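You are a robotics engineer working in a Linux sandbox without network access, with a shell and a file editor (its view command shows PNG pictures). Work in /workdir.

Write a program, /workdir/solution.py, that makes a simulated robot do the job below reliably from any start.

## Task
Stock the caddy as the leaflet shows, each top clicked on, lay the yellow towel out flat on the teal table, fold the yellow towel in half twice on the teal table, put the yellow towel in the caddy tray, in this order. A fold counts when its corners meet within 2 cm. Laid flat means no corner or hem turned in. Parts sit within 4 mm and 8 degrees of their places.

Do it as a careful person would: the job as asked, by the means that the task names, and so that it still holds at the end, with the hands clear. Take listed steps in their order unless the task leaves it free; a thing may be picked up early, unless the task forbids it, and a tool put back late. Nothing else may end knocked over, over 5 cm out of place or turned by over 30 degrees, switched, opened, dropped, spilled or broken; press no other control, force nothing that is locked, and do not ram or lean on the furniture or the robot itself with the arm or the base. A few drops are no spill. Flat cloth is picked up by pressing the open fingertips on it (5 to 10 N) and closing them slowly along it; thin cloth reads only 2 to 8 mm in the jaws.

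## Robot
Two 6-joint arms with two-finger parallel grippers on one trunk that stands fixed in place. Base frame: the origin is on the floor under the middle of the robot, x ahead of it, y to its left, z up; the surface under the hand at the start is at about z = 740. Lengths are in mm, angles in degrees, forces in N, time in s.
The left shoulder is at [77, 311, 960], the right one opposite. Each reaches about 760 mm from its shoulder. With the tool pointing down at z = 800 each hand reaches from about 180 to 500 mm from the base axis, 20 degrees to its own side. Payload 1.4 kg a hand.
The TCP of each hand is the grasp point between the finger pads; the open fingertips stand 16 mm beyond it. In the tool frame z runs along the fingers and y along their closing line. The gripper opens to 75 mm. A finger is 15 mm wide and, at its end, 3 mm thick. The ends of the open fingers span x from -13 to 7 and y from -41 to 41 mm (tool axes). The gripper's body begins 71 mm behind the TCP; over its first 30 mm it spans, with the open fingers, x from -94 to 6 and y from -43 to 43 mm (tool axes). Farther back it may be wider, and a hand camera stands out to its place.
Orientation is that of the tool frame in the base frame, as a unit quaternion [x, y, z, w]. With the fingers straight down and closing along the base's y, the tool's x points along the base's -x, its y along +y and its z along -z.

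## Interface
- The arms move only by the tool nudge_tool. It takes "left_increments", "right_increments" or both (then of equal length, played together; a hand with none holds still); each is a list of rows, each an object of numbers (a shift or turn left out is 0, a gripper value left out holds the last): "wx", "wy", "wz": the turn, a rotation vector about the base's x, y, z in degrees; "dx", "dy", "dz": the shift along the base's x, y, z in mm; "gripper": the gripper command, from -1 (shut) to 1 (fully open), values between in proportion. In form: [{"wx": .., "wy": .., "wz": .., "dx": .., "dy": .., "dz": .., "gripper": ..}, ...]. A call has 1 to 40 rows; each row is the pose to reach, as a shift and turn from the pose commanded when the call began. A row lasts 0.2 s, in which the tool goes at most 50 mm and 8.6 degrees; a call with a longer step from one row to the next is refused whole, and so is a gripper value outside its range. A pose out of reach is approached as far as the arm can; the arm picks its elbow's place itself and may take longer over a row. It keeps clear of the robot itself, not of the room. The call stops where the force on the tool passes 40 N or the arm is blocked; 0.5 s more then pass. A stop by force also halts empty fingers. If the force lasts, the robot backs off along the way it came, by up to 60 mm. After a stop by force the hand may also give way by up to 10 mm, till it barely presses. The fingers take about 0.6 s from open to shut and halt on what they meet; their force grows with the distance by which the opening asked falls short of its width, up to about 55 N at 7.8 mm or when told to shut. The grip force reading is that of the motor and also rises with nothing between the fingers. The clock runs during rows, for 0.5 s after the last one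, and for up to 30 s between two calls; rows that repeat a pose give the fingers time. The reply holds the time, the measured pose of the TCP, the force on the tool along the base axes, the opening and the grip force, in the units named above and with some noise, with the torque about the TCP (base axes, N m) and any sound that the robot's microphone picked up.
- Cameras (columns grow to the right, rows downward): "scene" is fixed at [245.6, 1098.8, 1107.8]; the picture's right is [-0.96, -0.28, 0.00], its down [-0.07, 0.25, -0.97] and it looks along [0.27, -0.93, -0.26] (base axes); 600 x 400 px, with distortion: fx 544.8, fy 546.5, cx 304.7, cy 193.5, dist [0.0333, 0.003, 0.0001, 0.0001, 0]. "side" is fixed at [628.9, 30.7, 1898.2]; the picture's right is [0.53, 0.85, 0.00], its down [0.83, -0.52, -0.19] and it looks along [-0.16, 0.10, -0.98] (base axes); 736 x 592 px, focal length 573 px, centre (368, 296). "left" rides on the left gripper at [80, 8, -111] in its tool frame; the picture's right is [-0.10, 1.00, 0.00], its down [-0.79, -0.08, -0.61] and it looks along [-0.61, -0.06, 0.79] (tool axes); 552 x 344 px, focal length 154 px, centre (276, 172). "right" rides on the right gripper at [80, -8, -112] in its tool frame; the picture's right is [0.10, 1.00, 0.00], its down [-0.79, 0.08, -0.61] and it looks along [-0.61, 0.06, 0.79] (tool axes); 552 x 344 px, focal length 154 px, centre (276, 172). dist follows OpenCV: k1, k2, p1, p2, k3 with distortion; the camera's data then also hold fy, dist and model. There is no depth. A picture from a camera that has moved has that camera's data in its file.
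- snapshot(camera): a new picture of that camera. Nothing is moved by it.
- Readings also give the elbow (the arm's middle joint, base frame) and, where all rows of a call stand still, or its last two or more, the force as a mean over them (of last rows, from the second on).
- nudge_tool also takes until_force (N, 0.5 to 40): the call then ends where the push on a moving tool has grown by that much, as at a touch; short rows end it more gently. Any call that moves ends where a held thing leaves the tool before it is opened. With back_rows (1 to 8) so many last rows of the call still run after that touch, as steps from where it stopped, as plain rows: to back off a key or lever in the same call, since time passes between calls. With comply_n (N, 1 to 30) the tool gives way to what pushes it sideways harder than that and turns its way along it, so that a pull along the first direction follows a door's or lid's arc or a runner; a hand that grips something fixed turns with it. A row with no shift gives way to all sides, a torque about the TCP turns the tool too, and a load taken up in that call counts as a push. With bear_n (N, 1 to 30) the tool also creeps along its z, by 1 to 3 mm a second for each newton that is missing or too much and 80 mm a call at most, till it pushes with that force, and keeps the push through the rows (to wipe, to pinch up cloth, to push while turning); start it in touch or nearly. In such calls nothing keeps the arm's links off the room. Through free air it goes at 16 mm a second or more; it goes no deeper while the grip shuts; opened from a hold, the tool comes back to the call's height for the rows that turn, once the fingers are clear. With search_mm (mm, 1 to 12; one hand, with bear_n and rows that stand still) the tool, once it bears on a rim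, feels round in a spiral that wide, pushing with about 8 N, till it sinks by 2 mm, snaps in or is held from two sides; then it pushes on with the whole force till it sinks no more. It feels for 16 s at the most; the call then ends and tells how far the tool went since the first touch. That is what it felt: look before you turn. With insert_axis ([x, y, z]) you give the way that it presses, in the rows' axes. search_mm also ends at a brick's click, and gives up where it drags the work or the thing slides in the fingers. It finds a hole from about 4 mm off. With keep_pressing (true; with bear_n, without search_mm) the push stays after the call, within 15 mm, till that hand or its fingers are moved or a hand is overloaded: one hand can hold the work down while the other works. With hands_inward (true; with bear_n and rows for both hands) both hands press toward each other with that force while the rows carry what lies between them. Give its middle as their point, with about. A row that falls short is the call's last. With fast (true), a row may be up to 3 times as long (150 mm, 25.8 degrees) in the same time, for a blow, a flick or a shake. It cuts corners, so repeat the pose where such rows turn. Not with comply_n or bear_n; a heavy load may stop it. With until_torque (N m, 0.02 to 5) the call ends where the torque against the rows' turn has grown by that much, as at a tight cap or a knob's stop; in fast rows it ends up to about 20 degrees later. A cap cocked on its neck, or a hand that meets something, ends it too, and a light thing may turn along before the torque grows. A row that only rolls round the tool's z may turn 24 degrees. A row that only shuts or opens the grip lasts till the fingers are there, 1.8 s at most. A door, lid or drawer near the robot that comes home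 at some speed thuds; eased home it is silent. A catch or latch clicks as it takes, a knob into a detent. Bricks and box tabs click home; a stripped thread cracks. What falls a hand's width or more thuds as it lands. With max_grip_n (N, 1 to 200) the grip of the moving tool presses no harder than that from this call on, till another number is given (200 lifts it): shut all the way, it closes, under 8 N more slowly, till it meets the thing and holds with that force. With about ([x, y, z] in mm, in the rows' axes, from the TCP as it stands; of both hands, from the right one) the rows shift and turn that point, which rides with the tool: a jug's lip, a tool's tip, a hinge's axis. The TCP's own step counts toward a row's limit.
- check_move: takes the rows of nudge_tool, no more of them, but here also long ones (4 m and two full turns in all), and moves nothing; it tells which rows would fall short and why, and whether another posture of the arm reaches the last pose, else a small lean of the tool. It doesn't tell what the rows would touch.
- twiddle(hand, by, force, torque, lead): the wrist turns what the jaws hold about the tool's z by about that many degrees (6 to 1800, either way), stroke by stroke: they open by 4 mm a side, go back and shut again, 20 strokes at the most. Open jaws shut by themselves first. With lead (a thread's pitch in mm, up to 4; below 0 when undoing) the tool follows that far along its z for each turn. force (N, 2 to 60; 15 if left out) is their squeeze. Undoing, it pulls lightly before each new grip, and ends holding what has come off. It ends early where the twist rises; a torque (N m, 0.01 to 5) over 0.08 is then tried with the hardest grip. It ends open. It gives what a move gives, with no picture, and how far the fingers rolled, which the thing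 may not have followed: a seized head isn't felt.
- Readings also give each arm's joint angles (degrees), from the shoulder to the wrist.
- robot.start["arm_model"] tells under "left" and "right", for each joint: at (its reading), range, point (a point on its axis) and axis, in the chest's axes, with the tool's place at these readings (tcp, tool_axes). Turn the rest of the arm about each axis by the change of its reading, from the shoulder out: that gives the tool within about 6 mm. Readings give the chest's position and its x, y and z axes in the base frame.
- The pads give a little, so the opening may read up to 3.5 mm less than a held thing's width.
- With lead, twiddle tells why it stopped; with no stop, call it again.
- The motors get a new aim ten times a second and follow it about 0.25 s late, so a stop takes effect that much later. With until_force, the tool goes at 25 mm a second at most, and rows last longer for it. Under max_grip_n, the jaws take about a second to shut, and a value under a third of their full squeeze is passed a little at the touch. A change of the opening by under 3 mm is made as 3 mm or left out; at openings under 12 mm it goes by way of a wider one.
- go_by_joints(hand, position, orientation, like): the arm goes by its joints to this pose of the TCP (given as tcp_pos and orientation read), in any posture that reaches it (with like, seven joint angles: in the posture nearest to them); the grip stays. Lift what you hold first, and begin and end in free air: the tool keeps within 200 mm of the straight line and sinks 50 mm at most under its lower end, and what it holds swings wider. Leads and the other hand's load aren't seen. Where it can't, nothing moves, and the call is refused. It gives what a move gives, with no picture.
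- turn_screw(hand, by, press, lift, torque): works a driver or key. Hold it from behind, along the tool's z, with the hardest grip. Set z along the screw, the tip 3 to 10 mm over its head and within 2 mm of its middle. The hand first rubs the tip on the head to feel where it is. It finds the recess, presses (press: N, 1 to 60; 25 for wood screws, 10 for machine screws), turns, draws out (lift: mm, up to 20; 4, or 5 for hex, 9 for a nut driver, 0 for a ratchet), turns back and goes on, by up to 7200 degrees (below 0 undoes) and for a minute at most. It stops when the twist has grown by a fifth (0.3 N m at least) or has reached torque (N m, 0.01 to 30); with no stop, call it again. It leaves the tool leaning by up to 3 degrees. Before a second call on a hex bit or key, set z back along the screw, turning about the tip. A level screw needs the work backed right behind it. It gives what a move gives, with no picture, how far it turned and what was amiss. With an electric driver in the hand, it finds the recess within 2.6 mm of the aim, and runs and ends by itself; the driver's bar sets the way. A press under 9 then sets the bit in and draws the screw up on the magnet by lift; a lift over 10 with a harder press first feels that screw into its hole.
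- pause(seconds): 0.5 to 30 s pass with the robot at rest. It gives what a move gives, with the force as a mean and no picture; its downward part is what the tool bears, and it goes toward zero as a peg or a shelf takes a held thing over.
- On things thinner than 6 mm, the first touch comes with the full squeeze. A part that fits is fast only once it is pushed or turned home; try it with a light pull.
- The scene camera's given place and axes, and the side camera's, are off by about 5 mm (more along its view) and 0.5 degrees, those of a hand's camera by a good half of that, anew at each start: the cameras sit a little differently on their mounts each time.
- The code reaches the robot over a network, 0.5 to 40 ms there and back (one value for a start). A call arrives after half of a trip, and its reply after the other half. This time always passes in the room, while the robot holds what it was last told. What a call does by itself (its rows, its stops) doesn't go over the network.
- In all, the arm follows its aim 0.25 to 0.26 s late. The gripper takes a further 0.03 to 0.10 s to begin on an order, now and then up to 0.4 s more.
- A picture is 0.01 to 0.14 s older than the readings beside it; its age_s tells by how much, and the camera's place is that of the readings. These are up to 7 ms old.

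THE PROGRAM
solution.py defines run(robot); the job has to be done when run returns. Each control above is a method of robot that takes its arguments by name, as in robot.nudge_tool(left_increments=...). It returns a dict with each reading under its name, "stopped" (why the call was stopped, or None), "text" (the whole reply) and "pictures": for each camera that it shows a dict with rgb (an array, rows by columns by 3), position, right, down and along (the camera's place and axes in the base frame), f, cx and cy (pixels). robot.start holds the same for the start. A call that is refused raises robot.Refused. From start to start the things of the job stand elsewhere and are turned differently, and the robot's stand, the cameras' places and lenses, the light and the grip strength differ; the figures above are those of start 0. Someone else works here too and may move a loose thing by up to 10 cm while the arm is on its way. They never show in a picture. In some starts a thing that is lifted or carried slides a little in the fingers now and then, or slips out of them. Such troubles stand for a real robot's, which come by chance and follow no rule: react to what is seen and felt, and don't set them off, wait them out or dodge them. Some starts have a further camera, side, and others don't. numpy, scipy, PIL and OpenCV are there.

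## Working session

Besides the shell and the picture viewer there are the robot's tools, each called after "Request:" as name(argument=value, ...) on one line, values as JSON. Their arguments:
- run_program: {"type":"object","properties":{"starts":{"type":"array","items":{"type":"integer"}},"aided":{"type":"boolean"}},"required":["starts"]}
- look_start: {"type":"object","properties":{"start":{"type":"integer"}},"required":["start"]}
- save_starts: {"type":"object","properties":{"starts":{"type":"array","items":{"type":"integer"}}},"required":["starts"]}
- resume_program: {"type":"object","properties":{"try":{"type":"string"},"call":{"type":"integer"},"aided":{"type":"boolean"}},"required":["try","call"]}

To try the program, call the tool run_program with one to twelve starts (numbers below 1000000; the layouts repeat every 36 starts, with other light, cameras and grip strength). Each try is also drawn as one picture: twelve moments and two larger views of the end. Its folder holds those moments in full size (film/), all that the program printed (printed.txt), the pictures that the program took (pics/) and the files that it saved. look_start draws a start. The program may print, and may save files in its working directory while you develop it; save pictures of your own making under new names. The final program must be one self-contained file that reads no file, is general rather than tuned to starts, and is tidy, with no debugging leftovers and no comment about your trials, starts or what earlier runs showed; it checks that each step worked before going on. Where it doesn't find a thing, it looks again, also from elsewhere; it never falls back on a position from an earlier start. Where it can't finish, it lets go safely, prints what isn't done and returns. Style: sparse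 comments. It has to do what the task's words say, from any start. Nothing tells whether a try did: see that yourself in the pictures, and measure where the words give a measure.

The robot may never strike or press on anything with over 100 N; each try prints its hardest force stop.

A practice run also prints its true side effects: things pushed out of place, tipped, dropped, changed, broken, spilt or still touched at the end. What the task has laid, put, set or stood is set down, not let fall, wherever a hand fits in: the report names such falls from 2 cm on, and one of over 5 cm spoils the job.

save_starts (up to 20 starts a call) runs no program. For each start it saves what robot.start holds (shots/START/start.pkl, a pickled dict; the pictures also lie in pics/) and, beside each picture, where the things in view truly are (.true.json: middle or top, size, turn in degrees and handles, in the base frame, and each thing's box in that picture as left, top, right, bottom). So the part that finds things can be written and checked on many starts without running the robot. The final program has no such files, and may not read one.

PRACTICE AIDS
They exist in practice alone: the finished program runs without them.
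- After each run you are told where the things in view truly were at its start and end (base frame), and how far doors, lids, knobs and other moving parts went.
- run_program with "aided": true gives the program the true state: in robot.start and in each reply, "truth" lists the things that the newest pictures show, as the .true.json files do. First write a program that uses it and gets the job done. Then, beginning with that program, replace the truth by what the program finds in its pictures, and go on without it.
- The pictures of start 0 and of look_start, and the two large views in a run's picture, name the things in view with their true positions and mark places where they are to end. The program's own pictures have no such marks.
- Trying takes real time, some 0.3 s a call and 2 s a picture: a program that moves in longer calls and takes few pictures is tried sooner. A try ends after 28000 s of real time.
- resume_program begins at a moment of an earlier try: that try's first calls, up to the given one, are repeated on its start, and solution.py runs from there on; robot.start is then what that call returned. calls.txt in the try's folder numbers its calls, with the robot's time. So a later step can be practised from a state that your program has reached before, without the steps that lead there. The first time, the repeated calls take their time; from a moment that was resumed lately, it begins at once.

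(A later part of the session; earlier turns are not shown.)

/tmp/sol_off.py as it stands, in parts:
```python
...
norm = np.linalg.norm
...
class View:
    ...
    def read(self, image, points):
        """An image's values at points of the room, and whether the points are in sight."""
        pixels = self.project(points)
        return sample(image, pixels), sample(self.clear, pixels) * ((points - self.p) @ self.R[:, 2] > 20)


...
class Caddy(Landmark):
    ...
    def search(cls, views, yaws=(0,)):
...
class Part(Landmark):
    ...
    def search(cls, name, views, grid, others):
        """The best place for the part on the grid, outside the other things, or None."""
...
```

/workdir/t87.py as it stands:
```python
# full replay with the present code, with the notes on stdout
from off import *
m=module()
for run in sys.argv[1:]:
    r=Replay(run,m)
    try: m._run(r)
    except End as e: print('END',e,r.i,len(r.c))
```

```bash
cd /workdir && timeout 500 python3 t87.py 036_start257 2>&1 | tail -12 | cut -c1-220;  grep -n "checkpoint pass" -A400 runs/040_start357/notes.txt | cut -c1-230 | sed -n 22,80p; python3 t62.py '040*'; cat src/h_shape.py
```

```text
[284 410s 31r] folded? 1 [172.  174.3] fill 0.962
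[284 410s 31r] folded? 2 [172.  174.3] fill 0.962
[287 417s 31r] agrees [0. 0.]
[287 417s 32r] take left yaw 4 tilt 10 al 1.00 bite 55 [ 318.7 -134.1] moved [ 1.9 -0.7] angle 178 true 2 at [-27.1  -3.7  11. ]
[289 424s 32r] shut [(10.9, array([2.4, 0.1, 3.9]), np.float64(4.8))]
[291 426s 32r] taken [('left', 10.7, array([ 325., -188.,   12.]))] (298 -166 50) (302 -162 28) (303 -172 19) (301 -169 7)
[296 438s 32r] carried [('left', 10.0, array([420., 338., 263.]))] (389 335 303) (395 351 286) (396 348 273) (401 362 261)
[296 438s 32r] bends [87, 69, 64, 54, 48, 48, 53, 60, 63, 62, 58, 73, 92, 103, 117, 117, 105, 93, 86] 10.34 89.97
[298 445s 32r] in tray [('left', 9.7, array([319., 437.,  22.]))] (295 464 63) (294 463 37) (292 453 26) (298 455 11)
[303 453s 32r] end (279 468 29) (286 476 21) (290 473 11) (287 464 11) open 0.24 top 47.00 area 0.26 SPREAD 12.08
[303 453s 32r] stowed? 155.48 [[-94.  59.]
 [-82.  77.]]
136-[247 377s 925r] agrees [0. 0.]
137-[247 377s 925r] take left yaw 17 tilt 0 al 0.97 bite 36.00 [280.9  54.9] moved [-0.1 -0.8] angle 79 true 3 at [ 0.4 -4.1  4. ]
138-[247 377s 925r] take right yaw 74 tilt 0 al 0.97 bite 29.00 [ 510.5 -189.1] moved [-1.4  0.6] angle 91 true 0 at [-1.8  0.6  3. ]
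139-[249 384s 950r] shut [(3.9, array([-0.3,  4.5,  2.1]), np.float64(9.0)), (3.0, array([4.2, 0.2, 1.7]), np.float64(8.3))]
140-[252 386s 962r] taken [('left', 3.7, array([288.,  22.,  11.])), ('right', 3.0, array([ 480., -185.,    8.]))] (481 -180 16) (274 -408 13) (466 -165 13) (296 25 23)
141-[255 393s 996r] stretch 321.70 307.79 [-0.3 -0.2 -0.9] [0.3 2.5 0. ]
142-[259 395s 1007r] taut [('left', 3.7, array([314., -12., 372.])), ('right', 3.0, array([ 314., -320.,  365.]))] (319 -311 376) (274 -322 64) (273 4 76) (322 -15 390)
143-[259 395s 1007r] lay 1 215 583.09
144-[260 397s 1016r] course left [10, 19]
145-[263 404s 1044r] laid [('left', 3.7, array([579., -20.,  10.])), ('right', 3.0, array([ 583., -316.,    9.]))] (589 -310 19) (277 -329 6) (280 0 3) (586 -19 28)
146:[264 407s 1054r] checkpoint pass
147-[267 410s 1060r] shape (602 -321 10) (277 -329 6) (279 0 3) (604 -3 7) open 1.00 top 11.00 area 0.99 SPREAD 461.74
148-[267 410s 1060r] flat? [333.5 322.1 328.3 337. ] stray 5.70 area 0.99 [91.  90.6 97.7 86.9]
149-[267 410s 1062r] fold plans 0.35 True [29.5 26.3]
150-[270 414s 1070r] agrees [0. 0.]
151-[270 414s 1070r] agrees [0. 0.]
152-[270 414s 1070r] take left yaw -12 tilt 43 al 0.87 bite 35.00 [606.9  -3.6] moved [-1.4  1.3] angle 96 true 3 at [-1.2 -0.7  7. ]
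153-[270 414s 1070r] take right yaw 37 tilt 25 al 0.97 bite 35.00 [ 608.8 -325.7] moved [-3.7  2.4] angle 93 true 0 at [-2.9  2.3 10. ]
154-[272 422s 1095r] shut [(4.1, array([ 0.8,  4.9, -0. ]), np.float64(8.3)), (2.3, array([ 5.6, -3.3,  1.1]), np.float64(8.8))]
155-[275 424s 1104r] taken [('left', 3.5, array([591., -28.,   6.])), ('right', 2.3, array([ 580., -300.,    7.]))] (581 -300 19) (278 -328 6) (286 2 3) (599 -29 16)
156-[275 424s 1104r] arch left twist -95.08 1 0 end [307.5 -22.3]
157-[275 424s 1104r] arch right twist 70.11 1 0 end [ 315.8 -301.9]
158-[278 430s 1146r] lay over [17. 17.] hem [ 8.2 -4.5] crease [-24.1  19.4] lack [-23.8  32.9]
159-[278 430s 1146r] laid over [] (320 -297 20) (283 -328 6) (271 -1 3) (314 -35 16)
160-[278 430s 1146r] arch left twist -95.08 1 0 end [327.4 -22.5]
161-[278 430s 1146r] arch right twist 70.11 1 0 end [ 286.3 -301.8]
162-[282 442s 1219r] lay over [ 37.  -12.6] hem [  9.3 -19.9] crease [-12.8  17. ] lack [ 1.  -2.7]
163-[282 442s 1219r] laid over [] (293 -296 20) (299 -337 6) (270 -14 3) (335 -34 18)
164-[285 442s 1223r] over [('left', 2.8, array([335., -29.,  16.])), ('right', 2.3, array([ 293., -297.,   11.]))] (293 -296 20) (299 -337 6) (270 -14 3) (335 -34 18)
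165:[286 445s 1236r] checkpoint pass
166-[292 457s 1256r] shape (283 -313 7) (304 -331 6) (247 -11 3) (242 -5 6) open 0.51 top 21.00 area 0.52 SPREAD 331.84
167-[292 457s 1256r] flat? [177.9 331.1 172.2 311.2] stray 22.96 area 0.52 [123.1  95.3  94.6  86.1]
168-[292 457s 1256r] folded? 1 [178.3 341.6] fill 0.934
169-[295 464s 1268r] agrees [0. 0.]
170-[295 464s 1268r] take right yaw 7 tilt 10 al 1.00 bite 44 [ 405.5 -321.8] moved [0.4 0.2] angle 178 true 1 at [-101.7   -9.4    6. ]
171-[297 471s 1290r] shut [(8.7, array([ 2.5, -4.5,  2.9]), np.float64(9.4))]
172-[299 473s 1298r] taken [('right', 7.6, array([ 403., -280.,   11.]))] (290 -320 11) (317 -334 5) (250 -12 3) (246 -6 6)
173-[299 473s 1298r] aside [327.9  12.5] [  67.1 -160.5] 97.70
174:[301 479s 1322r] checkpoint pass
175-[307 495s 1352r] shape (352 -468 8) (375 -483 6) (315 -161 3) (311 -154 7) open 0.51 top 22.00 area 0.51 SPREAD 335.17
176-[307 495s 1352r] flat? [177.7 328.8 171.1 314.7] stray 21.25 area 0.51 [123.4  91.7  90.2  88.5]
177-[307 495s 1352r] folded? 1 [176.2 340.5] fill 0.942
178-[307 495s 1352r] checkpoint fold again
179-[310 504s 1365r] closer (352 -468 8) (375 -483 6) (315 -161 3) (311 -154 7) open 0.51 top 22.00 area 0.51 SPREAD 335.17
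180-[313 511s 1376r] agrees [0. 0.]
181-[313 511s 1376r] take right yaw 7 tilt 10 al 1.00 bite 44 [ 417.5 -481.1] moved [3.5 2.2] angle 178 true 1 at [-45.7  -4.1   6. ]
182-[315 518s 1414r] shut [(6.9, array([ 4. , -3.4,  3.3]), np.float64(8.1))]
183-[317 519s 1427r] taken [('right', 6.7, array([ 417., -435.,   12.]))] (360 -469 20) (397 -475 3) (314 -164 3) (310 -157 6)
184-[317 519s 1427r] bends [101, 109, 108, 107, 101, 89, 85] 25.14 goal [ 373.4 -144.8] end [ 378.5 -170.5]
185-[320 526s 1467r] over [('right', 6.4, array([ 378., -171.,   15.]))] (310 -159 21) (354 -195 43) (312 -159 3) (309 -151 6)
186:[321 530s 1479r] checkpoint pass
187-[324 534s 1488r] shape (310 -156 19) (327 -147 24) (312 -155 3) (309 -148 6) open 0.26 top 41.00 area 0.26 SPREAD 19.24
188-[324 534s 1488r] flat? [169.5 132.8 195.6 164.1] stray 24.11 area 0.26 [ 95.4 101.8 109.6  90.4]
189-[324 534s 1488r] folded? 1 [168.8 190.8] fill 0.906
190-[324 534s 1488r] folded? 2 [168.8 190.8] fill 0.906
191-[324 534s 1488r] peel right 22
192-[327 542s 1499r] agrees [0. 0.]
193-[327 542s 1500r] take right yaw 36 tilt 0 al 0.97 bite 40 [ 307.9 -147. ] moved [0.7 1.6] angle 91 true 3 at [ 0.6 -2.6  6. ]
194-[329 549s 1523r] shut [(3.7, array([-0.6, -0.2, -0.1]), np.float64(0.7))]
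040_start326
    take left yaw -56 tilt 37 al 0.97 bite 35.00 [584.7 -37.5] moved [-0.3 -2.5] angle 92 true 3 at [-2.6 0.5 7. ]
    take right yaw 33 tilt 25 al 0.97 bite 35.00 [ 602.2 -368.9] moved [-0.2 0.1] angle 90 true 2 at [-3.3 2.4 3. ]
    L low [ 3. -4.]    top [ 52. -17.  20.]sh  17 hem  -2 cr  -1 lack   3 | R low [5. 1.]      top [40. 35. 13.]   sh  17 hem  -4 cr   2 lack  -1 |
     over [('left', 3.8,  ([310., -74., 13.])), ('right', 4.4,  ([ 317., -343., 13.])
    L low [-5.  1.]    top [4. 2. 9.]                                     | R low [0. 2.]      top [-5. 12. 14.]                                  |
040_start328
    take left yaw -20 tilt 37 al 0.97 bite 35.00 [650.6 81. ] moved [-0.8 -0.2] angle 108 true 3 at [ 0.2 -0.6 3. ]
    take right yaw 33 tilt 37 al 0.97 bite 35.00 [ 661.6 -246.6] moved [-4. 2.5] angle 96 true 0 at [-0.4 3.3 3. ]
    L low [ 0. -3.]    top [ 42. -29.  16.]sh  17 hem   0 cr -14 lack -20 | R low [6. 0.]      top [42. 35. 11.]   sh  17 hem  -5 cr  -5 lack -16 |
    L low [-5. -3.]    top [ 65. -26.  16.]sh  35 hem   5 cr   4 lack  27 | R low [1. 0.]      top [63. 40. 11.]   sh  32 hem   0 cr  -1 lack   1 |
    L low [-12.  -6.]  top [ 47. -25.  18.]sh  11 hem  12 cr -12 lack   8 | R low [-2.  1.]    top [61. 38.  9.]   sh  31 hem   3 cr  -4 lack   2 |
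     over [('left', 4.2,  ([362., 45., 13.])), ('right', 3.0,  ([ 390., -216., 12.])
    L low [-19.  -7.]  top [ 4.  5. 16.]                                  | R low [-24.   1.]  top [ 0. 10.  9.]                                  |
040_start336
    take left yaw -11 tilt 37 al 0.87 bite 35.00 [588.3 -4.2] moved [0.1 0.6] angle 91 true 3 at [-0.4 -0.9 3. ]
    take right yaw 33 tilt 18 al 0.97 bite 35.00 [ 595.9 -333.7] moved [-1.1 1.8] angle 98 true 2 at [-1.8 0.3 9. ]
    L low [-6. -2.]    top [ 44. -32.  11.]sh  17 hem   6 cr -12 lack  -5 | R low [ 4. -1.]    top [36. 34. 22.]   sh  17 hem  -2 cr   0 lack  -0 |
     over [('left', 4.0,  ([299., -42., 13.])), ('right', 3.0,  ([ 309., -304., 11.])
    L low [-17.  -4.]  top [-3.  1. 12.]                                  | R low [3. 0.]      top [ 6.  2. 10.]                                  |
040_start337
    take left yaw -32 tilt 31 al 0.97 bite 35.00 [593.9 -3.5] moved [-3.5 -1.7] angle 86 true 2 at [-2.9 0.1 3. ]
    take right yaw 18 tilt 18 al 0.87 bite 35.00 [ 594.3 -324.8] moved [ 4.8 -5. ] angle 81 true 1 at [-7.6 3.7 3. ]
    L low [-1. -1.]    top [ 47. -28.  14.]sh  17 hem   2 cr  -3 lack   6 | R low [4. 1.]      top [34. 31. 14.]   sh  17 hem  -2 cr  -2 lack  -5 |
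     over [('left', 4.5,  ([305., -34., 13.])), ('right', 4.0,  ([ 308., -294., 12.])
    L low [-6.  0.]    top [ 0. -1. 13.]                                  | R low [-7.  0.]    top [-5.  9. 19.]                                  |
040_start339
    take left yaw -44 tilt 43 al 1.00 bite 35.00 [589.2 -52.7] moved [-0.8 -1.4] angle 90 true 0 at [-3.8 -1.3 8. ]
    take right yaw 16 tilt 18 al 0.87 bite 35.00 [ 598.6 -379.7] moved [0.2 1.9] angle 95 true 1 at [-1.3 3.4 10. ]
    L low [2. 1.]      top [ 44. -15.  18.]sh  17 hem  -1 cr   6 lack  18 | R low [-5.  3.]    top [44. 45. 21.]   sh  17 hem   4 cr -14 lack -17 |
    L low [-2. -1.]    top [ 34. -14.  21.]sh   1 hem   2 cr  -0 lack  13 | R low [-4.  0.]    top [57. 48. 21.]   sh  32 hem   4 cr  -6 lack   1 |
    L low [-5. -3.]    top [ 20. -12.  16.]sh -11 hem   5 cr  -1 lack  15 | R low [-4.  0.]    top [56. 48. 20.]   sh  32 hem   4 cr  -5 lack   2 |
    L low [-10.  -4.]  top [ 12. -13.  17.]sh -25 hem   9 cr -14 lack  -3 | R low [-5. -1.]    top [54. 49. 20.]   sh  30 hem   6 cr  -5 lack   4 |
     over [('left', 1.8,  ([258., -89., 11.])), ('right', 3.6,  ([ 322., -354., 13.])
    L low [-10.   0.]  top [-1. -1. 12.]                                  | R low [-31.   1.]  top [-6. 12. 10.]                                  |
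040_start340
    take left yaw -34 tilt 31 al 0.97 bite 35.00 [591.7 29.5] moved [-1.8 -3.3] angle 87 true 2 at [-4.1 -0.8 11. ]
    take right yaw 36 tilt 18 al 0.97 bite 35.00 [ 602. -300.3] moved [-2.6 0.5] angle 89 true 1 at [-3.6 2.2 4. ]
    L low [-3. -2.]    top [ 46. -19.  20.]sh  17 hem   5 cr  10 lack  38 | R low [2. 1.]      top [41. 32. 14.]   sh  17 hem  -2 cr  14 lack  27 |
    L low [-10.  -3.]  top [ 20. -20.  22.]sh -15 hem  12 cr -10 lack  12 | R low [-1.  1.]    top [19. 31. 14.]   sh  -7 hem   0 cr   2 lack   8 |
     over [('left', 2.2,  ([268., -2., 12.])), ('right', 4.4,  ([ 283., -275., 12.])
    L low [-9. -1.]    top [ 8.  5. 13.]                                  | R low [-2.  3.]    top [ 2. 16. 19.]                                  |
040_start342
    take left yaw -34 tilt 31 al 0.97 bite 35.00 [602.1 76.4] moved [-2.3 -4.8] angle 97 true 3 at [-5.5 3.9 10. ]
    take right yaw 15 tilt 18 al 0.87 bite 35.00 [ 600.5 -248.6] moved [-1.1 -0.4] angle 89 true 0 at [-3.1 6.5 3. ]
    L low [ 3. -4.]    top [ 39. -22.  19.]sh  17 hem  -1 cr   7 lack  21 | R low [2. 1.]      top [41. 43. 12.]   sh  17 hem  -1 cr   1 lack   2 |
    L low [ 5. -3.]    top [ 18. -24.  19.]sh  -2 hem  -2 cr   0 lack   4 | R low [0. 2.]      top [38. 42. 12.]   sh  15 hem   1 cr  -1 lack   4 |
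     over [('left', 4.1,  ([292., 51., 13.])), ('right', 3.2,  ([ 308., -208., 13.])
    L low [-6. -2.]    top [ 2. -9. 21.]                                  | R low [-4.  0.]    top [-3.  4. 16.]                                  |
040_start344
    take left yaw -32 tilt 25 al 0.97 bite 35.00 [591.4 99.2] moved [-0.7 -3. ] angle 83 true 2 at [-7.4 0.6 4. ]
    take right yaw 27 tilt 25 al 0.97 bite 35.00 [ 594.4 -226.8] moved [-0.8 1.1] angle 80 true 1 at [-7.4 2.6 3. ]
    L low [-1. -3.]    top [ 47. -16.  16.]sh  17 hem   3 cr  -2 lack  10 | R low [-5.  3.]    top [51. 37. 14.]   sh  17 hem   6 cr -14 lack -12 |
    L low [-5. -3.]    top [ 41. -15.  18.]sh   8 hem   7 cr  -4 lack  13 | R low [-7.  4.]    top [60. 34. 12.]   sh  28 hem   9 cr -10 lack  -0 |
    L low [-9. -2.]    top [ 36. -17.  18.]sh  -4 hem  10 cr -10 lack   6 | R low [-10.   5.]  top [63. 32. 13.]   sh  28 hem  12 cr -13 lack   0 |
     over [('left', 3.0,  ([281., 71., 15.])), ('right', 4.2,  ([ 325., -189., 12.])
    L low [-15.  -8.]  top [-4. -3. 10.]                                  | R low [-37.   2.]  top [ 2.  0. 19.]                                  |
040_start346
    take left yaw -12 tilt 43 al 0.87 bite 35.00 [599.4 -59.4] moved [-1.2 0.5] angle 88 true 2 at [-0.7 -2.5 3. ]
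    take right yaw 30 tilt 25 al 0.97 bite 35.00 [ 607.2 -391.2] moved [-0.4 0.5] angle 89 true 1 at [-1.3 3.3 3. ]
    L low [3. 0.]      top [ 39. -36.  15.]sh  17 hem  -3 cr  -1 lack  -0 | R low [0. 1.]      top [45. 38. 12.]   sh  17 hem   1 cr -10 lack -16 |
    L low [2. 0.]      top [ 42. -35.  15.]sh  17 hem  -1 cr   0 lack   6 | R low [-2.  2.]    top [60. 36. 12.]   sh  31 hem   3 cr  -5 lack  -1 |
     over [('left', 3.1,  ([ 311., -106., 18.])), ('right', 3.1,  ([ 337., -359., 11.])
    L low [-6.  1.]    top [28. -1. 42.]                                  | R low [-25.   5.]  top [81. 14. 20.]                                  |
040_start346
    take left yaw -4 tilt 47 al 0.71 bite 35.00 [609.5 -60.3] moved [-3.5 2.5] angle 83 true 1 at [-6.5 -0.6 3. ]
    take right yaw 31 tilt 25 al 0.97 bite 35.00 [ 598.4 -387. ] moved [-1.7 2.2] angle 90 true 0 at [-3.2 2.4 8. ]
    L low [-10.  -4.]  top [ 45. -23.  12.]sh  17 hem  11 cr -15 lack  -1 | R low [4. 0.]      top [41. 24. 20.]   sh  17 hem   0 cr  17 lack  38 |
    L low [-14.  -4.]  top [ 50. -23.  12.]sh  18 hem  14 cr -15 lack   6 | R low [2. 1.]      top [12. 24. 18.]   sh -15 hem   1 cr  -3 lack  -1 |
     over [('left', 3.4,  ([311., -77., 13.])), ('right', 2.7,  ([ 281., -346., 9.])
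    L low [-33.  -4.]  top [-2.  0. 15.]                                  | R low [2. 3.]      top [-1.  7. 14.]                                  |
040_start351
    take left yaw -30 tilt 43 al 0.97 bite 35.00 [661.1 51.1] moved [-1.2 0. ] angle 88 true 3 at [-1.4 -0.8 3. ]
    take right yaw 16 tilt 31 al 0.87 bite 35.00 [ 655.1 -281.1] moved [-1.1 2.6] angle 92 true 2 at [-2.4 1.9 9. ]
    L low [-10.  -2.]  top [ 56. -27.  14.]sh  17 hem  12 cr -13 lack   7 | R low [2. 0.]      top [39. 40. 21.]   sh  17 hem  -0 cr  -0 lack   2 |
     over [('left', 4.1,  ([377., 28., 16.])), ('right', 2.7,  ([ 364., -232., 11.])
    L low [-16.  -3.]  top [-7.  0. 17.]                                  | R low [-12.  -3.]  top [-5. 11. 10.]                                  |
040_start357
    take left yaw -12 tilt 43 al 0.87 bite 35.00 [606.9 -3.6] moved [-1.4 1.3] angle 96 true 3 at [-1.2 -0.7 7. ]
    take right yaw 37 tilt 25 al 0.97 bite 35.00 [ 608.8 -325.7] moved [-3.7 2.4] angle 93 true 0 at [-2.9 2.3 10. ]
    L low [-8. -1.]    top [ 43. -34.  16.]sh  17 hem   8 cr -24 lack -24 | R low [6. 1.]      top [37. 31. 20.]   sh  17 hem  -4 cr  19 lack  33 |
    L low [ -9. -14.]  top [ 65. -20.  18.]sh  37 hem   9 cr -13 lack   1 | R low [22. -8.]    top [-6. 41. 20.]   sh -13 hem -20 cr  17 lack  -3 |
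     over [('left', 2.8,  ([335., -29., 16.])), ('right', 2.3,  ([ 293., -297., 11.])
    L low [-32. -11.]  top [-5.  6.  6.]                                  | R low [27. -2.]    top [-21.  18.   7.]                               |
040_start357
    take left yaw -15 tilt 43 al 0.87 bite 35.00 [613.2 -22.7] moved [-2.5 0.1] angle 91 true 3 at [ 0.5 -1.4 3. ]
    take right yaw 25 tilt 18 al 0.97 bite 35.00 [ 602. -356.1] moved [-2.7 1.1] angle 89 true 2 at [-0.1 3. 5. ]
    L low [-13.  -2.]  top [ 55. -33.  10.]sh  17 hem  14 cr -14 lack   6 | R low [4. 2.]      top [42. 25. 25.]   sh  17 hem   1 cr   3 lack  11 |
     over [('left', 4.1,  ([324., -46., 15.])), ('right', 3.0,  ([ 318., -308., 14.])
    L low [-18.   1.]  top [-3.  9. 13.]                                  | R low [-6.  2.]    top [ 5. 14. 13.]                                  |


def sharpness(rays):
    """How finely a camera resolves the table at the ends of these rays; 1 from 300 mm straight above."""
    return -300 * rays[..., 2] / (rays ** 2).sum(-1)


def edge_beyond(views, ends, outward, height, scale, brink=0.0):
    """How far outward of a line's two ends the views show the cloth's edge, judged from so far along it; else nan.

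    Short of the x of the table's brink there is no teal to be seen beside the cloth.
    """
    stations, found = line(*ends, 80, 0.01), []
    points = np.dstack([stations[:, None] + np.arange(-28, 48)[:, None] * outward, np.full((80, 76), TABLE + height)])
    for view in views:
        values, seen = view.read(np.dstack([view.warmth(), view.teal, view.cloth()]), points)
        warm, teal, yellow = (values > 0.5).transpose(2, 0, 1) & (seen > 0.8)
        floor = (points[..., 0] < brink + 5) & ~yellow & (seen > 0.8)
        cloth, bare = warm & ~floor, teal | floor
        rows, steps = np.nonzero(cloth[:, :-9] & cloth[:, 3:-6] & ~cloth[:, 4:-5] & bare[:, 9:])
        found.append(np.c_[stations[rows], steps - 24.5, sharpness(points[rows, steps] - view.p)])
    found, offsets = np.vstack(found), []
    for end in ends:
        along, values = norm(found[:, :2] - end, axis=1), found[:, 2]
        J, weights = np.c_[np.ones(len(along)), along], np.exp(-along / scale) * found[:, 3]
        fit = np.array([np.median(values) if len(values) else 0, 0])
        for spread in (12, 6, 3, 3):
            trust = weights / (1 + ((values - J @ fit) / spread) ** 2)
            fit = np.linalg.solve(J.T @ (J * trust[:, None]) + np.diag([1e-6, 600 * (trust.sum() + 2)]), J.T @ (trust * values))
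        offsets.append(fit[0] if trust.sum() > 0.6 else np.nan)
    return np.array(offsets)


class Shape:
    """The towel's outline on the table, pieced together from several views."""

    SIDE = 332.0
    STEP = 2.0

    def __init__(self, views, grid, caddy):
        self.grid, points = grid, grid.points(6.5)
        total, weight, bare = 0.0, 1e-4, 1.0 * (caddy.gap(points) < 2)
        for view in views:
            warm, known = view.warmth(), cv2.dilate(np.maximum(view.teal, view.cloth()), disc(1))
            values, seen = view.read(np.dstack([warm * known, known, cv2.erode(view.teal, disc(2))]), points)
            under, sure = view.read(np.dstack([warm * known, known]), grid.points(1))
            trust = seen * sharpness(points - view.p) ** 4
            cloth = np.minimum(values[..., 0], 1 - sure * (under[..., 1] - under[..., 0]))
            total, weight = total + trust * cloth, weight + trust * values[..., 1]
            bare = np.maximum(bare, values[..., 2] * (trust > 0.01))
        self.known = weight > 0.01
        self.cover = blur(total / weight * (1 - bare) * self.known, 0.7)
        count, labels, stats, _ = cv2.connectedComponentsWithStats(np.uint8(self.cover > 0.5))
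        self.mask = np.zeros(labels.shape, np.uint8)
        self.area, self.outline = 0.0, np.zeros((0, 2))
        if count > 1:
            contours = cv2.findContours(np.uint8(labels == 1 + np.argmax(stats[1:, 4])), cv2.RETR_EXTERNAL,
                                        cv2.CHAIN_APPROX_NONE)[0]
            cv2.drawContours(self.mask, contours, 0, 1, -1)
            self.area = self.mask.sum() * grid.step ** 2
        if self.area > 1500:
            self.outline = self.trace(contours[0][:, 0, ::-1] * grid.step + grid.low)

    @property
    def centre(self):
        return self.grid.xy[self.mask > 0].mean(0).astype(float)

    def hidden(self):
        """The points of the outline beyond which nothing was seen."""
        sure = cv2.erode(np.float32(self.known), disc(3), borderValue=0)
        return self.outline[sample(sure, self.grid.cells(self.outline) + 0.5) < 0.5]

    def agrees(self, view, xy):
        """Whether a new view shows the towel round that place as it was."""
        points = self.grid.points(3)[norm(self.grid.xy - xy, axis=2) < 110]
        inside = sample(blur(self.mask, 3), self.grid.cells(points[:, :2]) + 0.5)
        (teal, seen), cloth = view.read(view.teal, points), view.read(view.cloth(), points)[0]
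        shares = [(seen * part * wrong).sum() / ((seen * part).sum() + 50)
                  for part, wrong in ((inside > 0.95, teal), (inside < 0.05, cloth))]
        note("agrees", np.array(shares) * 100)  #dev
        return shares[0] < 0.1 and shares[1] < 0.3

    def trace(self, cells):
        """The outline, anticlockwise and evenly spaced."""
        if cv2.contourArea(np.float32(cells), True) < 0:
            cells = cells[::-1]
        smooth = sum(np.roll(cells, k, 0) for k in range(-2, 3)) / 5
        along = unit(np.roll(smooth, -1, 0) - np.roll(smooth, 1, 0))
        outward = np.c_[along[:, 1], -along[:, 0]]
        offsets = np.arange(-4, 5.1, 0.5)
        cover = sample(self.cover, self.grid.cells(smooth[:, None] + offsets[:, None] * outward[:, None]) + 0.5)
        points = smooth + (offsets[0] - 0.25 + 0.5 * (cover > 0.5).sum(1))[:, None] * outward
        points = np.r_[points, points[:1]]
        length = np.r_[0, np.cumsum(norm(np.diff(points, axis=0), axis=1))]
        stations = np.arange(0, length[-1], self.STEP)
        return np.c_[np.interp(stations, length, points[:, 0]), np.interp(stations, length, points[:, 1])]

    def run(self, index, way, longest=340.0):
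        """The line along which the outline leaves a corner, and how far it keeps to a line."""
        points = self.outline[(index + way * np.arange(3, int(longest / self.STEP))) % len(self.outline)]
        centre = points[:14].mean(0)
        along = np.linalg.svd(points[:14] - centre)[2][0]
        along *= np.sign(along @ (points[13] - points[0]))
        count = 14
        while count < len(points):
            chord = unit(points[count] - points[0])
            if np.abs((points[:count] - points[0]) @ [chord[1], -chord[0]]).max() > 2.5 + 0.05 * count:
                break
            count += 1
        return centre, along, self.STEP * (count + 2)

    def corners(self, widest=140.0):
        """The outline's convex corners, anticlockwise."""
        points, found = self.outline, []
        ahead, behind = (unit(np.roll(points, k, 0) - points) for k in (-10, 10))
        angles = np.degrees(np.arctan2(cross(ahead, behind), (ahead * behind).sum(1))) % 360
        least = np.min([np.roll(angles, k) for k in range(-10, 11)], axis=0)
        for index in np.nonzero((angles <= least) & (angles < widest))[0]:
            (a, onward, first), (b, back, second) = self.run(index, 1), self.run(index, -1)
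            meet = a + onward * cross(b - a, back) / max(cross(onward, back), 0.1)
            found.append(Corner(meet if norm(meet - points[index]) < 7 else points[index], (onward, back),
                                (first, second), norm(meet - points[index]), index))
        return found

    def quad(self):
        """The four corners that span most of the outline."""
        quads = itertools.combinations(self.corners(), 4)
        return max(quads, key=lambda quad: cv2.contourArea(np.float32([c.xy for c in quad])), default=None)

    def box(self):
        """The corners of the least rectangle round the outline."""
        points = cv2.boxPoints(cv2.minAreaRect(np.float32(self.outline))).astype(float) if len(self.outline) else []
        return [Corner(points[k - 1], unit(points[[k, k - 2]] - points[k - 1])) for k in range(len(points))]

    def measure(self):
        """The quad, its sides' lengths and how far the outline strays from it."""
        quad = self.quad()
        if quad is None:
            return None, np.zeros(4), np.inf
        points = np.array([corner.xy for corner in quad])
        polygon = np.float32(points)
        stray = max(abs(cv2.pointPolygonTest(polygon, tuple(point), True)) for point in self.outline)
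        return quad, norm(np.roll(points, -1, 0) - points, axis=1), stray


class Corner:
    """A corner of the outline, with its two edges, how far they run straight and how much it is rounded off."""

    def __init__(self, xy, edges, lengths=(0, 0), blunt=0.0, index=0):
        self.xy, self.edges, self.lengths, self.blunt, self.index = xy, edges, lengths, blunt, index
        self.inward = unit(edges[0] + edges[1])
        self.angle = np.degrees(np.arccos(np.clip(edges[0] @ edges[1], -1, 1)))

    @property
    def bite(self):
        """How deep to pinch it: a clean corner needs little, and then comes out of the jaws without creases."""
        return 29.0 if self.likeness > 0.6 and min(self.lengths) > 70 else 36.0

    @property
    def likeness(self):
        """How much it looks like one of the towel's own corners, from 0 to 1."""
        return np.exp(-((self.angle - 88) / 28) ** 2) * (0.6 + 0.4 * min(*self.lengths, 150) / 150)
```

```bash
cd /workdir && cat > t88.py <<'E'
# half states: true corner miss against what the outline shows
import re,glob,sys,numpy as np
np.set_printoptions(precision=0,suppress=True,linewidth=220)
def pts(l): return np.array([list(map(float,x)) for x in re.findall(r'\((-?\d+) (-?\d+) (-?\d+)\)',l)])
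rows=[]
for run in sorted(glob.glob('runs/03[4-8]*')+glob.glob('runs/04*')):
    L=open(run+'/notes.txt').read().splitlines(); first=False
    for i,l in enumerate(L):
        if '] lay over' in l: first=True
        if '] shape' in l and i+2<len(L) and 'folded? 1' in L[i+2]:
            c=pts(l); op=float(re.search(r'open ([\d.]+)',l)[1])
            if not 0.44<op<0.6: first=False; continue
            d=lambda a,b:np.linalg.norm((c[a]-c[b])[:2])
            miss=min((max(d(0,1),d(2,3)),max(d(0,3),d(1,2))))
            sides=np.array(re.search(r'flat\? \[(.*?)\]',L[i+1])[1].split(),float); stray=float(re.search(r'stray (\S+)',L[i+1])[1])
            ang=re.search(r'area \S+ \[(.*?)\]',L[i+1]); ang=np.array(ang[1].split(),float) if ang else np.zeros(4)
            box=np.array(re.search(r'folded\? 1 \[(.*?)\]',L[i+2])[1].split(),float); fill=float(L[i+2].split()[-1])
            ok=(np.abs(box-(168,337))<(13,15)).all() and fill>0.91
            rows.append((miss,run[5:],first,np.sort(sides),stray,ang.max(),box,fill,ok)); first=False
for r in sorted(rows,key=lambda r:r[0]):
    if r[0]>15 or r[4]>14 or r[7]<0.945 or not r[8]: print('%4d %-13s %d'%r[:3],r[3],'stray %4.1f ang %3d'%r[4:6],r[6],'fill %.3f'%r[7],r[8])
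g=[r for r in rows if r[0]<=15]
print(len(rows),len(g),'good stray',np.percentile([r[4] for r in g],[50,90,97]),'fill',np.percentile([r[7]*1000 for r in g],[3,10,50]),'w',np.percentile([r[6][0] for r in g],[3,50,97]),'l',np.percentile([r[6][1] for r in g],[3,50,97]))
E
python3 t88.py
```

```text
   6 038_start292  0 [165. 172. 326. 335.] stray  4.9 ang  93 [176. 338.] fill 0.936 True
   6 038_start301  0 [169. 172. 325. 341.] stray  7.6 ang  90 [174. 340.] fill 0.938 True
   7 040_start346  1 [167. 170. 339. 349.] stray 14.2 ang  92 [170. 350.] fill 0.952 True
   7 040_start346  0 [162. 173. 327. 342.] stray  8.8 ang  94 [172. 342.] fill 0.936 True
   8 040_start326  0 [151. 162. 333. 346.] stray 16.1 ang  97 [168. 344.] fill 0.957 True
   8 038_start316  1 [155. 172. 333. 345.] stray 12.5 ang  93 [171. 346.] fill 0.939 True
  10 034_start130  1 [162. 169. 326. 341.] stray  7.6 ang  97 [175. 340.] fill 0.939 True
  11 035_start228  1 [160. 170. 335. 347.] stray 116.3 ang 109 [173. 460.] fill 0.818 False
  12 038_start321  0 [153. 166. 340. 354.] stray 17.8 ang 103 [174. 354.] fill 0.936 False
  12 040_start351  1 [174. 175. 326. 338.] stray 11.7 ang  97 [179. 339.] fill 0.940 True
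  12 036_start258  0 [167. 169. 322. 351.] stray  8.2 ang  92 [174. 348.] fill 0.927 True
  12 037_start274  0 [165. 170. 322. 351.] stray 11.3 ang 100 [177. 349.] fill 0.936 True
  13 034_start146  0 [164. 174. 324. 329.] stray 15.5 ang 129 [175. 342.] fill 0.944 True
  14 034_start146  1 [170. 174. 322. 332.] stray 17.4 ang 128 [173. 344.] fill 0.965 True
  14 040_start357  1 [169. 174. 329. 350.] stray  5.8 ang  91 [172. 351.] fill 0.941 True
  15 036_start253  1 [156. 170. 330. 331.] stray  8.5 ang 107 [172. 333.] fill 0.970 True
  15 036_start269  1 [167. 168. 333. 334.] stray  4.2 ang  99 [170. 339.] fill 0.975 True
  15 037_start271  0 [161. 167. 334. 334.] stray  8.4 ang 108 [171. 336.] fill 0.972 True
  15 035_start228  1 [166. 169. 328. 335.] stray  5.6 ang  99 [170. 338.] fill 0.967 True
  15 035_start220  1 [165. 166. 336. 338.] stray  3.6 ang  92 [170. 341.] fill 0.969 True
  15 036_start257  1 [161. 166. 332. 334.] stray  4.1 ang  99 [171. 338.] fill 0.970 True
  15 038_start310  0 [168. 178. 326. 340.] stray  7.1 ang  97 [177. 342.] fill 0.937 True
  15 038_start308  1 [172. 173. 328. 332.] stray 12.0 ang 117 [177. 342.] fill 0.933 True
  15 035_start228  0 [162. 164. 332. 338.] stray 10.1 ang 114 [172. 343.] fill 0.943 True
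  15 035_start228  0 [158. 167. 329. 342.] stray 12.9 ang 122 [171. 345.] fill 0.949 True
  16 037_start283  0 [162. 168. 328. 331.] stray  8.7 ang 109 [171. 338.] fill 0.969 True
  16 040_start340  1 [167. 167. 331. 332.] stray  4.8 ang 103 [172. 339.] fill 0.968 True
  16 035_start231  1 [166. 168. 327. 332.] stray  4.7 ang  96 [174. 332.] fill 0.966 True
  16 036_start266  1 [156. 170. 330. 332.] stray 13.1 ang 119 [176. 337.] fill 0.949 True
  16 037_start283  1 [163. 170. 327. 334.] stray 12.5 ang 117 [171. 342.] fill 0.967 True
  16 038_start308  0 [174. 176. 326. 330.] stray 13.4 ang 121 [176. 344.] fill 0.942 True
  16 038_start306  1 [177. 177. 319. 332.] stray 12.8 ang  98 [182. 335.] fill 0.935 False
  17 037_start275  1 [154. 168. 332. 347.] stray 15.1 ang  93 [173. 348.] fill 0.942 True
  17 036_start258  0 [165. 170. 323. 352.] stray 18.5 ang  96 [172. 350.] fill 0.943 True
  18 036_start255  1 [156. 169. 330. 334.] stray  8.0 ang 103 [171. 338.] fill 0.959 True
  18 038_start310  1 [170. 175. 330. 350.] stray 12.6 ang 100 [176. 348.] fill 0.930 True
  18 036_start258  1 [166. 170. 325. 340.] stray  3.4 ang  97 [171. 340.] fill 0.961 True
  18 036_start266  0 [151. 165. 333. 340.] stray 17.4 ang 126 [173. 340.] fill 0.961 True
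  18 037_start271  1 [165. 168. 331. 332.] stray  6.7 ang 102 [172. 336.] fill 0.972 True
  18 037_start284  1 [160. 166. 337. 338.] stray 10.6 ang 114 [175. 341.] fill 0.954 True
  18 037_start284  0 [165. 172. 314. 332.] stray 18.2 ang 129 [173. 337.] fill 0.958 True
  19 036_start252  1 [158. 180. 332. 344.] stray 11.1 ang  93 [180. 345.] fill 0.928 True
  23 036_start252  0 [170. 175. 315. 337.] stray 12.8 ang 112 [176. 340.] fill 0.947 True
  25 035_start249  1 [178. 181. 322. 332.] stray  8.8 ang 103 [185. 337.] fill 0.956 False
  25 036_start280  1 [169. 187. 329. 336.] stray 10.1 ang  93 [185. 344.] fill 0.930 False
  27 040_start357  0 [171. 178. 315. 329.] stray 21.2 ang 123 [176. 340.] fill 0.942 True
  27 040_start357  1 [172. 178. 311. 331.] stray 23.0 ang 123 [178. 342.] fill 0.934 True
  27 037_start274  1 [171. 180. 331. 334.] stray  9.1 ang 103 [182. 345.] fill 0.946 False
  82 040_start346  1 [166. 167. 320. 331.] stray 39.9 ang 123 [171. 364.] fill 0.902 False
 148 036_start260  0 [181. 184. 324. 333.] stray  8.0 ang  93 [188. 339.] fill 0.941 False
 196 035_start249  1 [182. 204. 317. 333.] stray 21.8 ang 132 [205. 341.] fill 0.908 False
133 97 good stray [ 6. 12. 16.] fill [936. 941. 958.] w [168. 172. 176.] l [332. 338. 351.]
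```

```bash
cd /workdir && cat > t89.py <<'E'
# quarter states: true corner spread against what the outline shows, and the spread in the tray
import re,glob,sys,numpy as np
np.set_printoptions(precision=0,suppress=True,linewidth=220)
rows=[]
for run in sorted(glob.glob('runs/03[6-7]*')+glob.glob('runs/04*')):
    L=open(run+'/notes.txt').read().splitlines()
    for i,l in enumerate(L):
        if '] shape' in l and i+3<len(L) and 'folded? 2' in L[i+3]+L[i+2]:
            op=float(re.search(r'open ([\d.]+)',l)[1])
            if op>0.36: continue
            sp=float(l.split()[-1]); k=i+3 if 'folded? 2' in L[i+3] else i+2
            sides=np.array(re.search(r'flat\? \[(.*?)\]',L[i+1])[1].split(),float); stray=float(re.search(r'stray (\S+)',L[i+1])[1])
            ang=re.search(r'area \S+ \[(.*?)\]',L[i+1]); ang=np.array(ang[1].split(),float) if ang else np.zeros(4)
            box=np.array(re.search(r'folded\? 2 \[(.*?)\]',L[k])[1].split(),float); fill=float(L[k].split()[-1])
            ok=(np.abs(box-(168,177))<(13,15)).all() and fill>0.91
            nxt=[x for x in L[i+1:] if '] shape' in x or '] end ' in x]; w=[re.search(r'shut \[\(([\d.]+)',x)[1] for x in L[i+1:i+12] if 'shut [' in x]
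            end=float(nxt[0].split()[-1]) if nxt and '] end' in nxt[0] else -1
            rows.append((sp,run[5:],end,np.sort(sides),stray,ang.max(),box,fill,ok,w[:1]))
for r in sorted(rows,key=lambda r:r[0]): print('%4d %-13s end %3d'%r[:3],r[3],'stray %4.1f ang %3d'%r[4:6],r[6],'fill %.3f'%r[7],r[8],r[9])
E
python3 t89.py
```

```text
   5 037_start271  end  13 [149. 159. 175. 181.] stray 10.8 ang 103 [168. 180.] fill 0.941 True ['10.9']
   6 036_start262  end  10 [143. 158. 175. 176.] stray 10.6 ang 100 [167. 177.] fill 0.949 True ['10.5']
   7 037_start284  end  17 [163. 163. 172. 172.] stray  5.1 ang  96 [170. 175.] fill 0.945 True ['9.2']
   7 040_start351  end  12 [166. 169. 172. 175.] stray  4.2 ang  95 [175. 176.] fill 0.959 True ['10.8']
   8 037_start279  end  34 [161. 162. 167. 173.] stray 14.5 ang 129 [169. 184.] fill 0.939 True ['9.1']
   8 040_start339  end  -1 [166. 167. 172. 177.] stray  4.2 ang  96 [171. 177.] fill 0.964 True ['9.4']
   9 037_start256  end 115 [167. 167. 173. 176.] stray  3.6 ang  97 [175. 177.] fill 0.962 True ['8.6']
   9 036_start255  end  11 [165. 170. 175. 176.] stray  4.5 ang  98 [174. 179.] fill 0.952 True ['10.9']
   9 036_start257  end  12 [168. 169. 171. 174.] stray  3.7 ang  95 [172. 174.] fill 0.963 True ['10.9']
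   9 040_start346  end  11 [128. 161. 184. 184.] stray 19.2 ang 113 [167. 183.] fill 0.935 True ['10.5']
   9 036_start269  end  11 [163. 165. 167. 178.] stray 18.1 ang 121 [171. 186.] fill 0.940 True ['11.0']
   9 040_start326  end  14 [162. 165. 165. 177.] stray 18.3 ang 133 [169. 184.] fill 0.954 True ['11.0']
   9 040_start340  end  13 [169. 171. 171. 175.] stray  5.8 ang 107 [176. 178.] fill 0.960 True ['11.0']
  10 037_start275  end  12 [164. 167. 171. 173.] stray  5.8 ang 105 [172. 175.] fill 0.960 True ['10.8']
  10 037_start277  end  16 [146. 159. 172. 179.] stray 10.4 ang  97 [163. 180.] fill 0.946 True ['10.9']
  10 040_start328  end  15 [165. 167. 170. 174.] stray 13.5 ang 120 [173. 185.] fill 0.936 True ['10.8']
  11 036_start261  end  13 [169. 170. 173. 176.] stray  3.6 ang  93 [173. 176.] fill 0.965 True ['10.8']
  11 037_start285  end  14 [162. 168. 171. 176.] stray  4.9 ang  97 [172. 178.] fill 0.949 True ['10.8']
  11 037_start287  end  13 [157. 166. 167. 175.] stray  7.5 ang 106 [170. 181.] fill 0.939 True ['10.9']
  12 036_start253  end  12 [158. 169. 172. 178.] stray  7.9 ang  96 [174. 177.] fill 0.934 True ['10.4']
  12 036_start258  end  14 [163. 166. 170. 173.] stray 17.1 ang 127 [172. 184.] fill 0.930 True ['10.4']
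  12 040_start337  end  14 [167. 168. 168. 169.] stray  5.2 ang  94 [169. 176.] fill 0.961 True ['10.5']
  12 037_start283  end  16 [139. 156. 174. 180.] stray 11.5 ang 111 [166. 180.] fill 0.943 True ['10.5']
  13 040_start357  end  15 [159. 164. 164. 180.] stray 17.4 ang 134 [168. 184.] fill 0.953 True ['10.6']
  13 037_start274  end  44 [163. 169. 170. 173.] stray 12.0 ang 115 [173. 183.] fill 0.933 True ['11.2']
  15 036_start266  end  12 [159. 160. 166. 173.] stray  9.2 ang 110 [164. 178.] fill 0.944 True ['11.0']
  15 040_start336  end  16 [162. 162. 166. 172.] stray  8.2 ang 109 [167. 177.] fill 0.949 True ['10.8']
  16 036_start263  end  16 [167. 168. 172. 174.] stray  8.5 ang 104 [176. 181.] fill 0.937 True ['10.8']
  16 037_start286  end  20 [162. 165. 169. 175.] stray 13.9 ang 121 [168. 185.] fill 0.956 True ['10.8']
  16 040_start339  end  20 [159. 164. 167. 176.] stray  8.1 ang 110 [166. 176.] fill 0.953 True ['10.5']
  17 036_start260  end  21 [166. 167. 173. 176.] stray  9.2 ang 103 [178. 178.] fill 0.941 True ['10.8']
  17 040_start344  end  22 [162. 167. 169. 173.] stray 11.6 ang 122 [171. 182.] fill 0.926 True ['10.3']
  18 040_start342  end  13 [162. 165. 171. 174.] stray  6.5 ang 103 [173. 177.] fill 0.946 True ['12.0']
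  19 040_start357  end  -1 [133. 164. 170. 196.] stray 24.1 ang 109 [169. 191.] fill 0.906 False ['3.7']
  19 036_start252  end  26 [136. 159. 175. 190.] stray 18.7 ang 118 [167. 188.] fill 0.928 True ['10.4']
```

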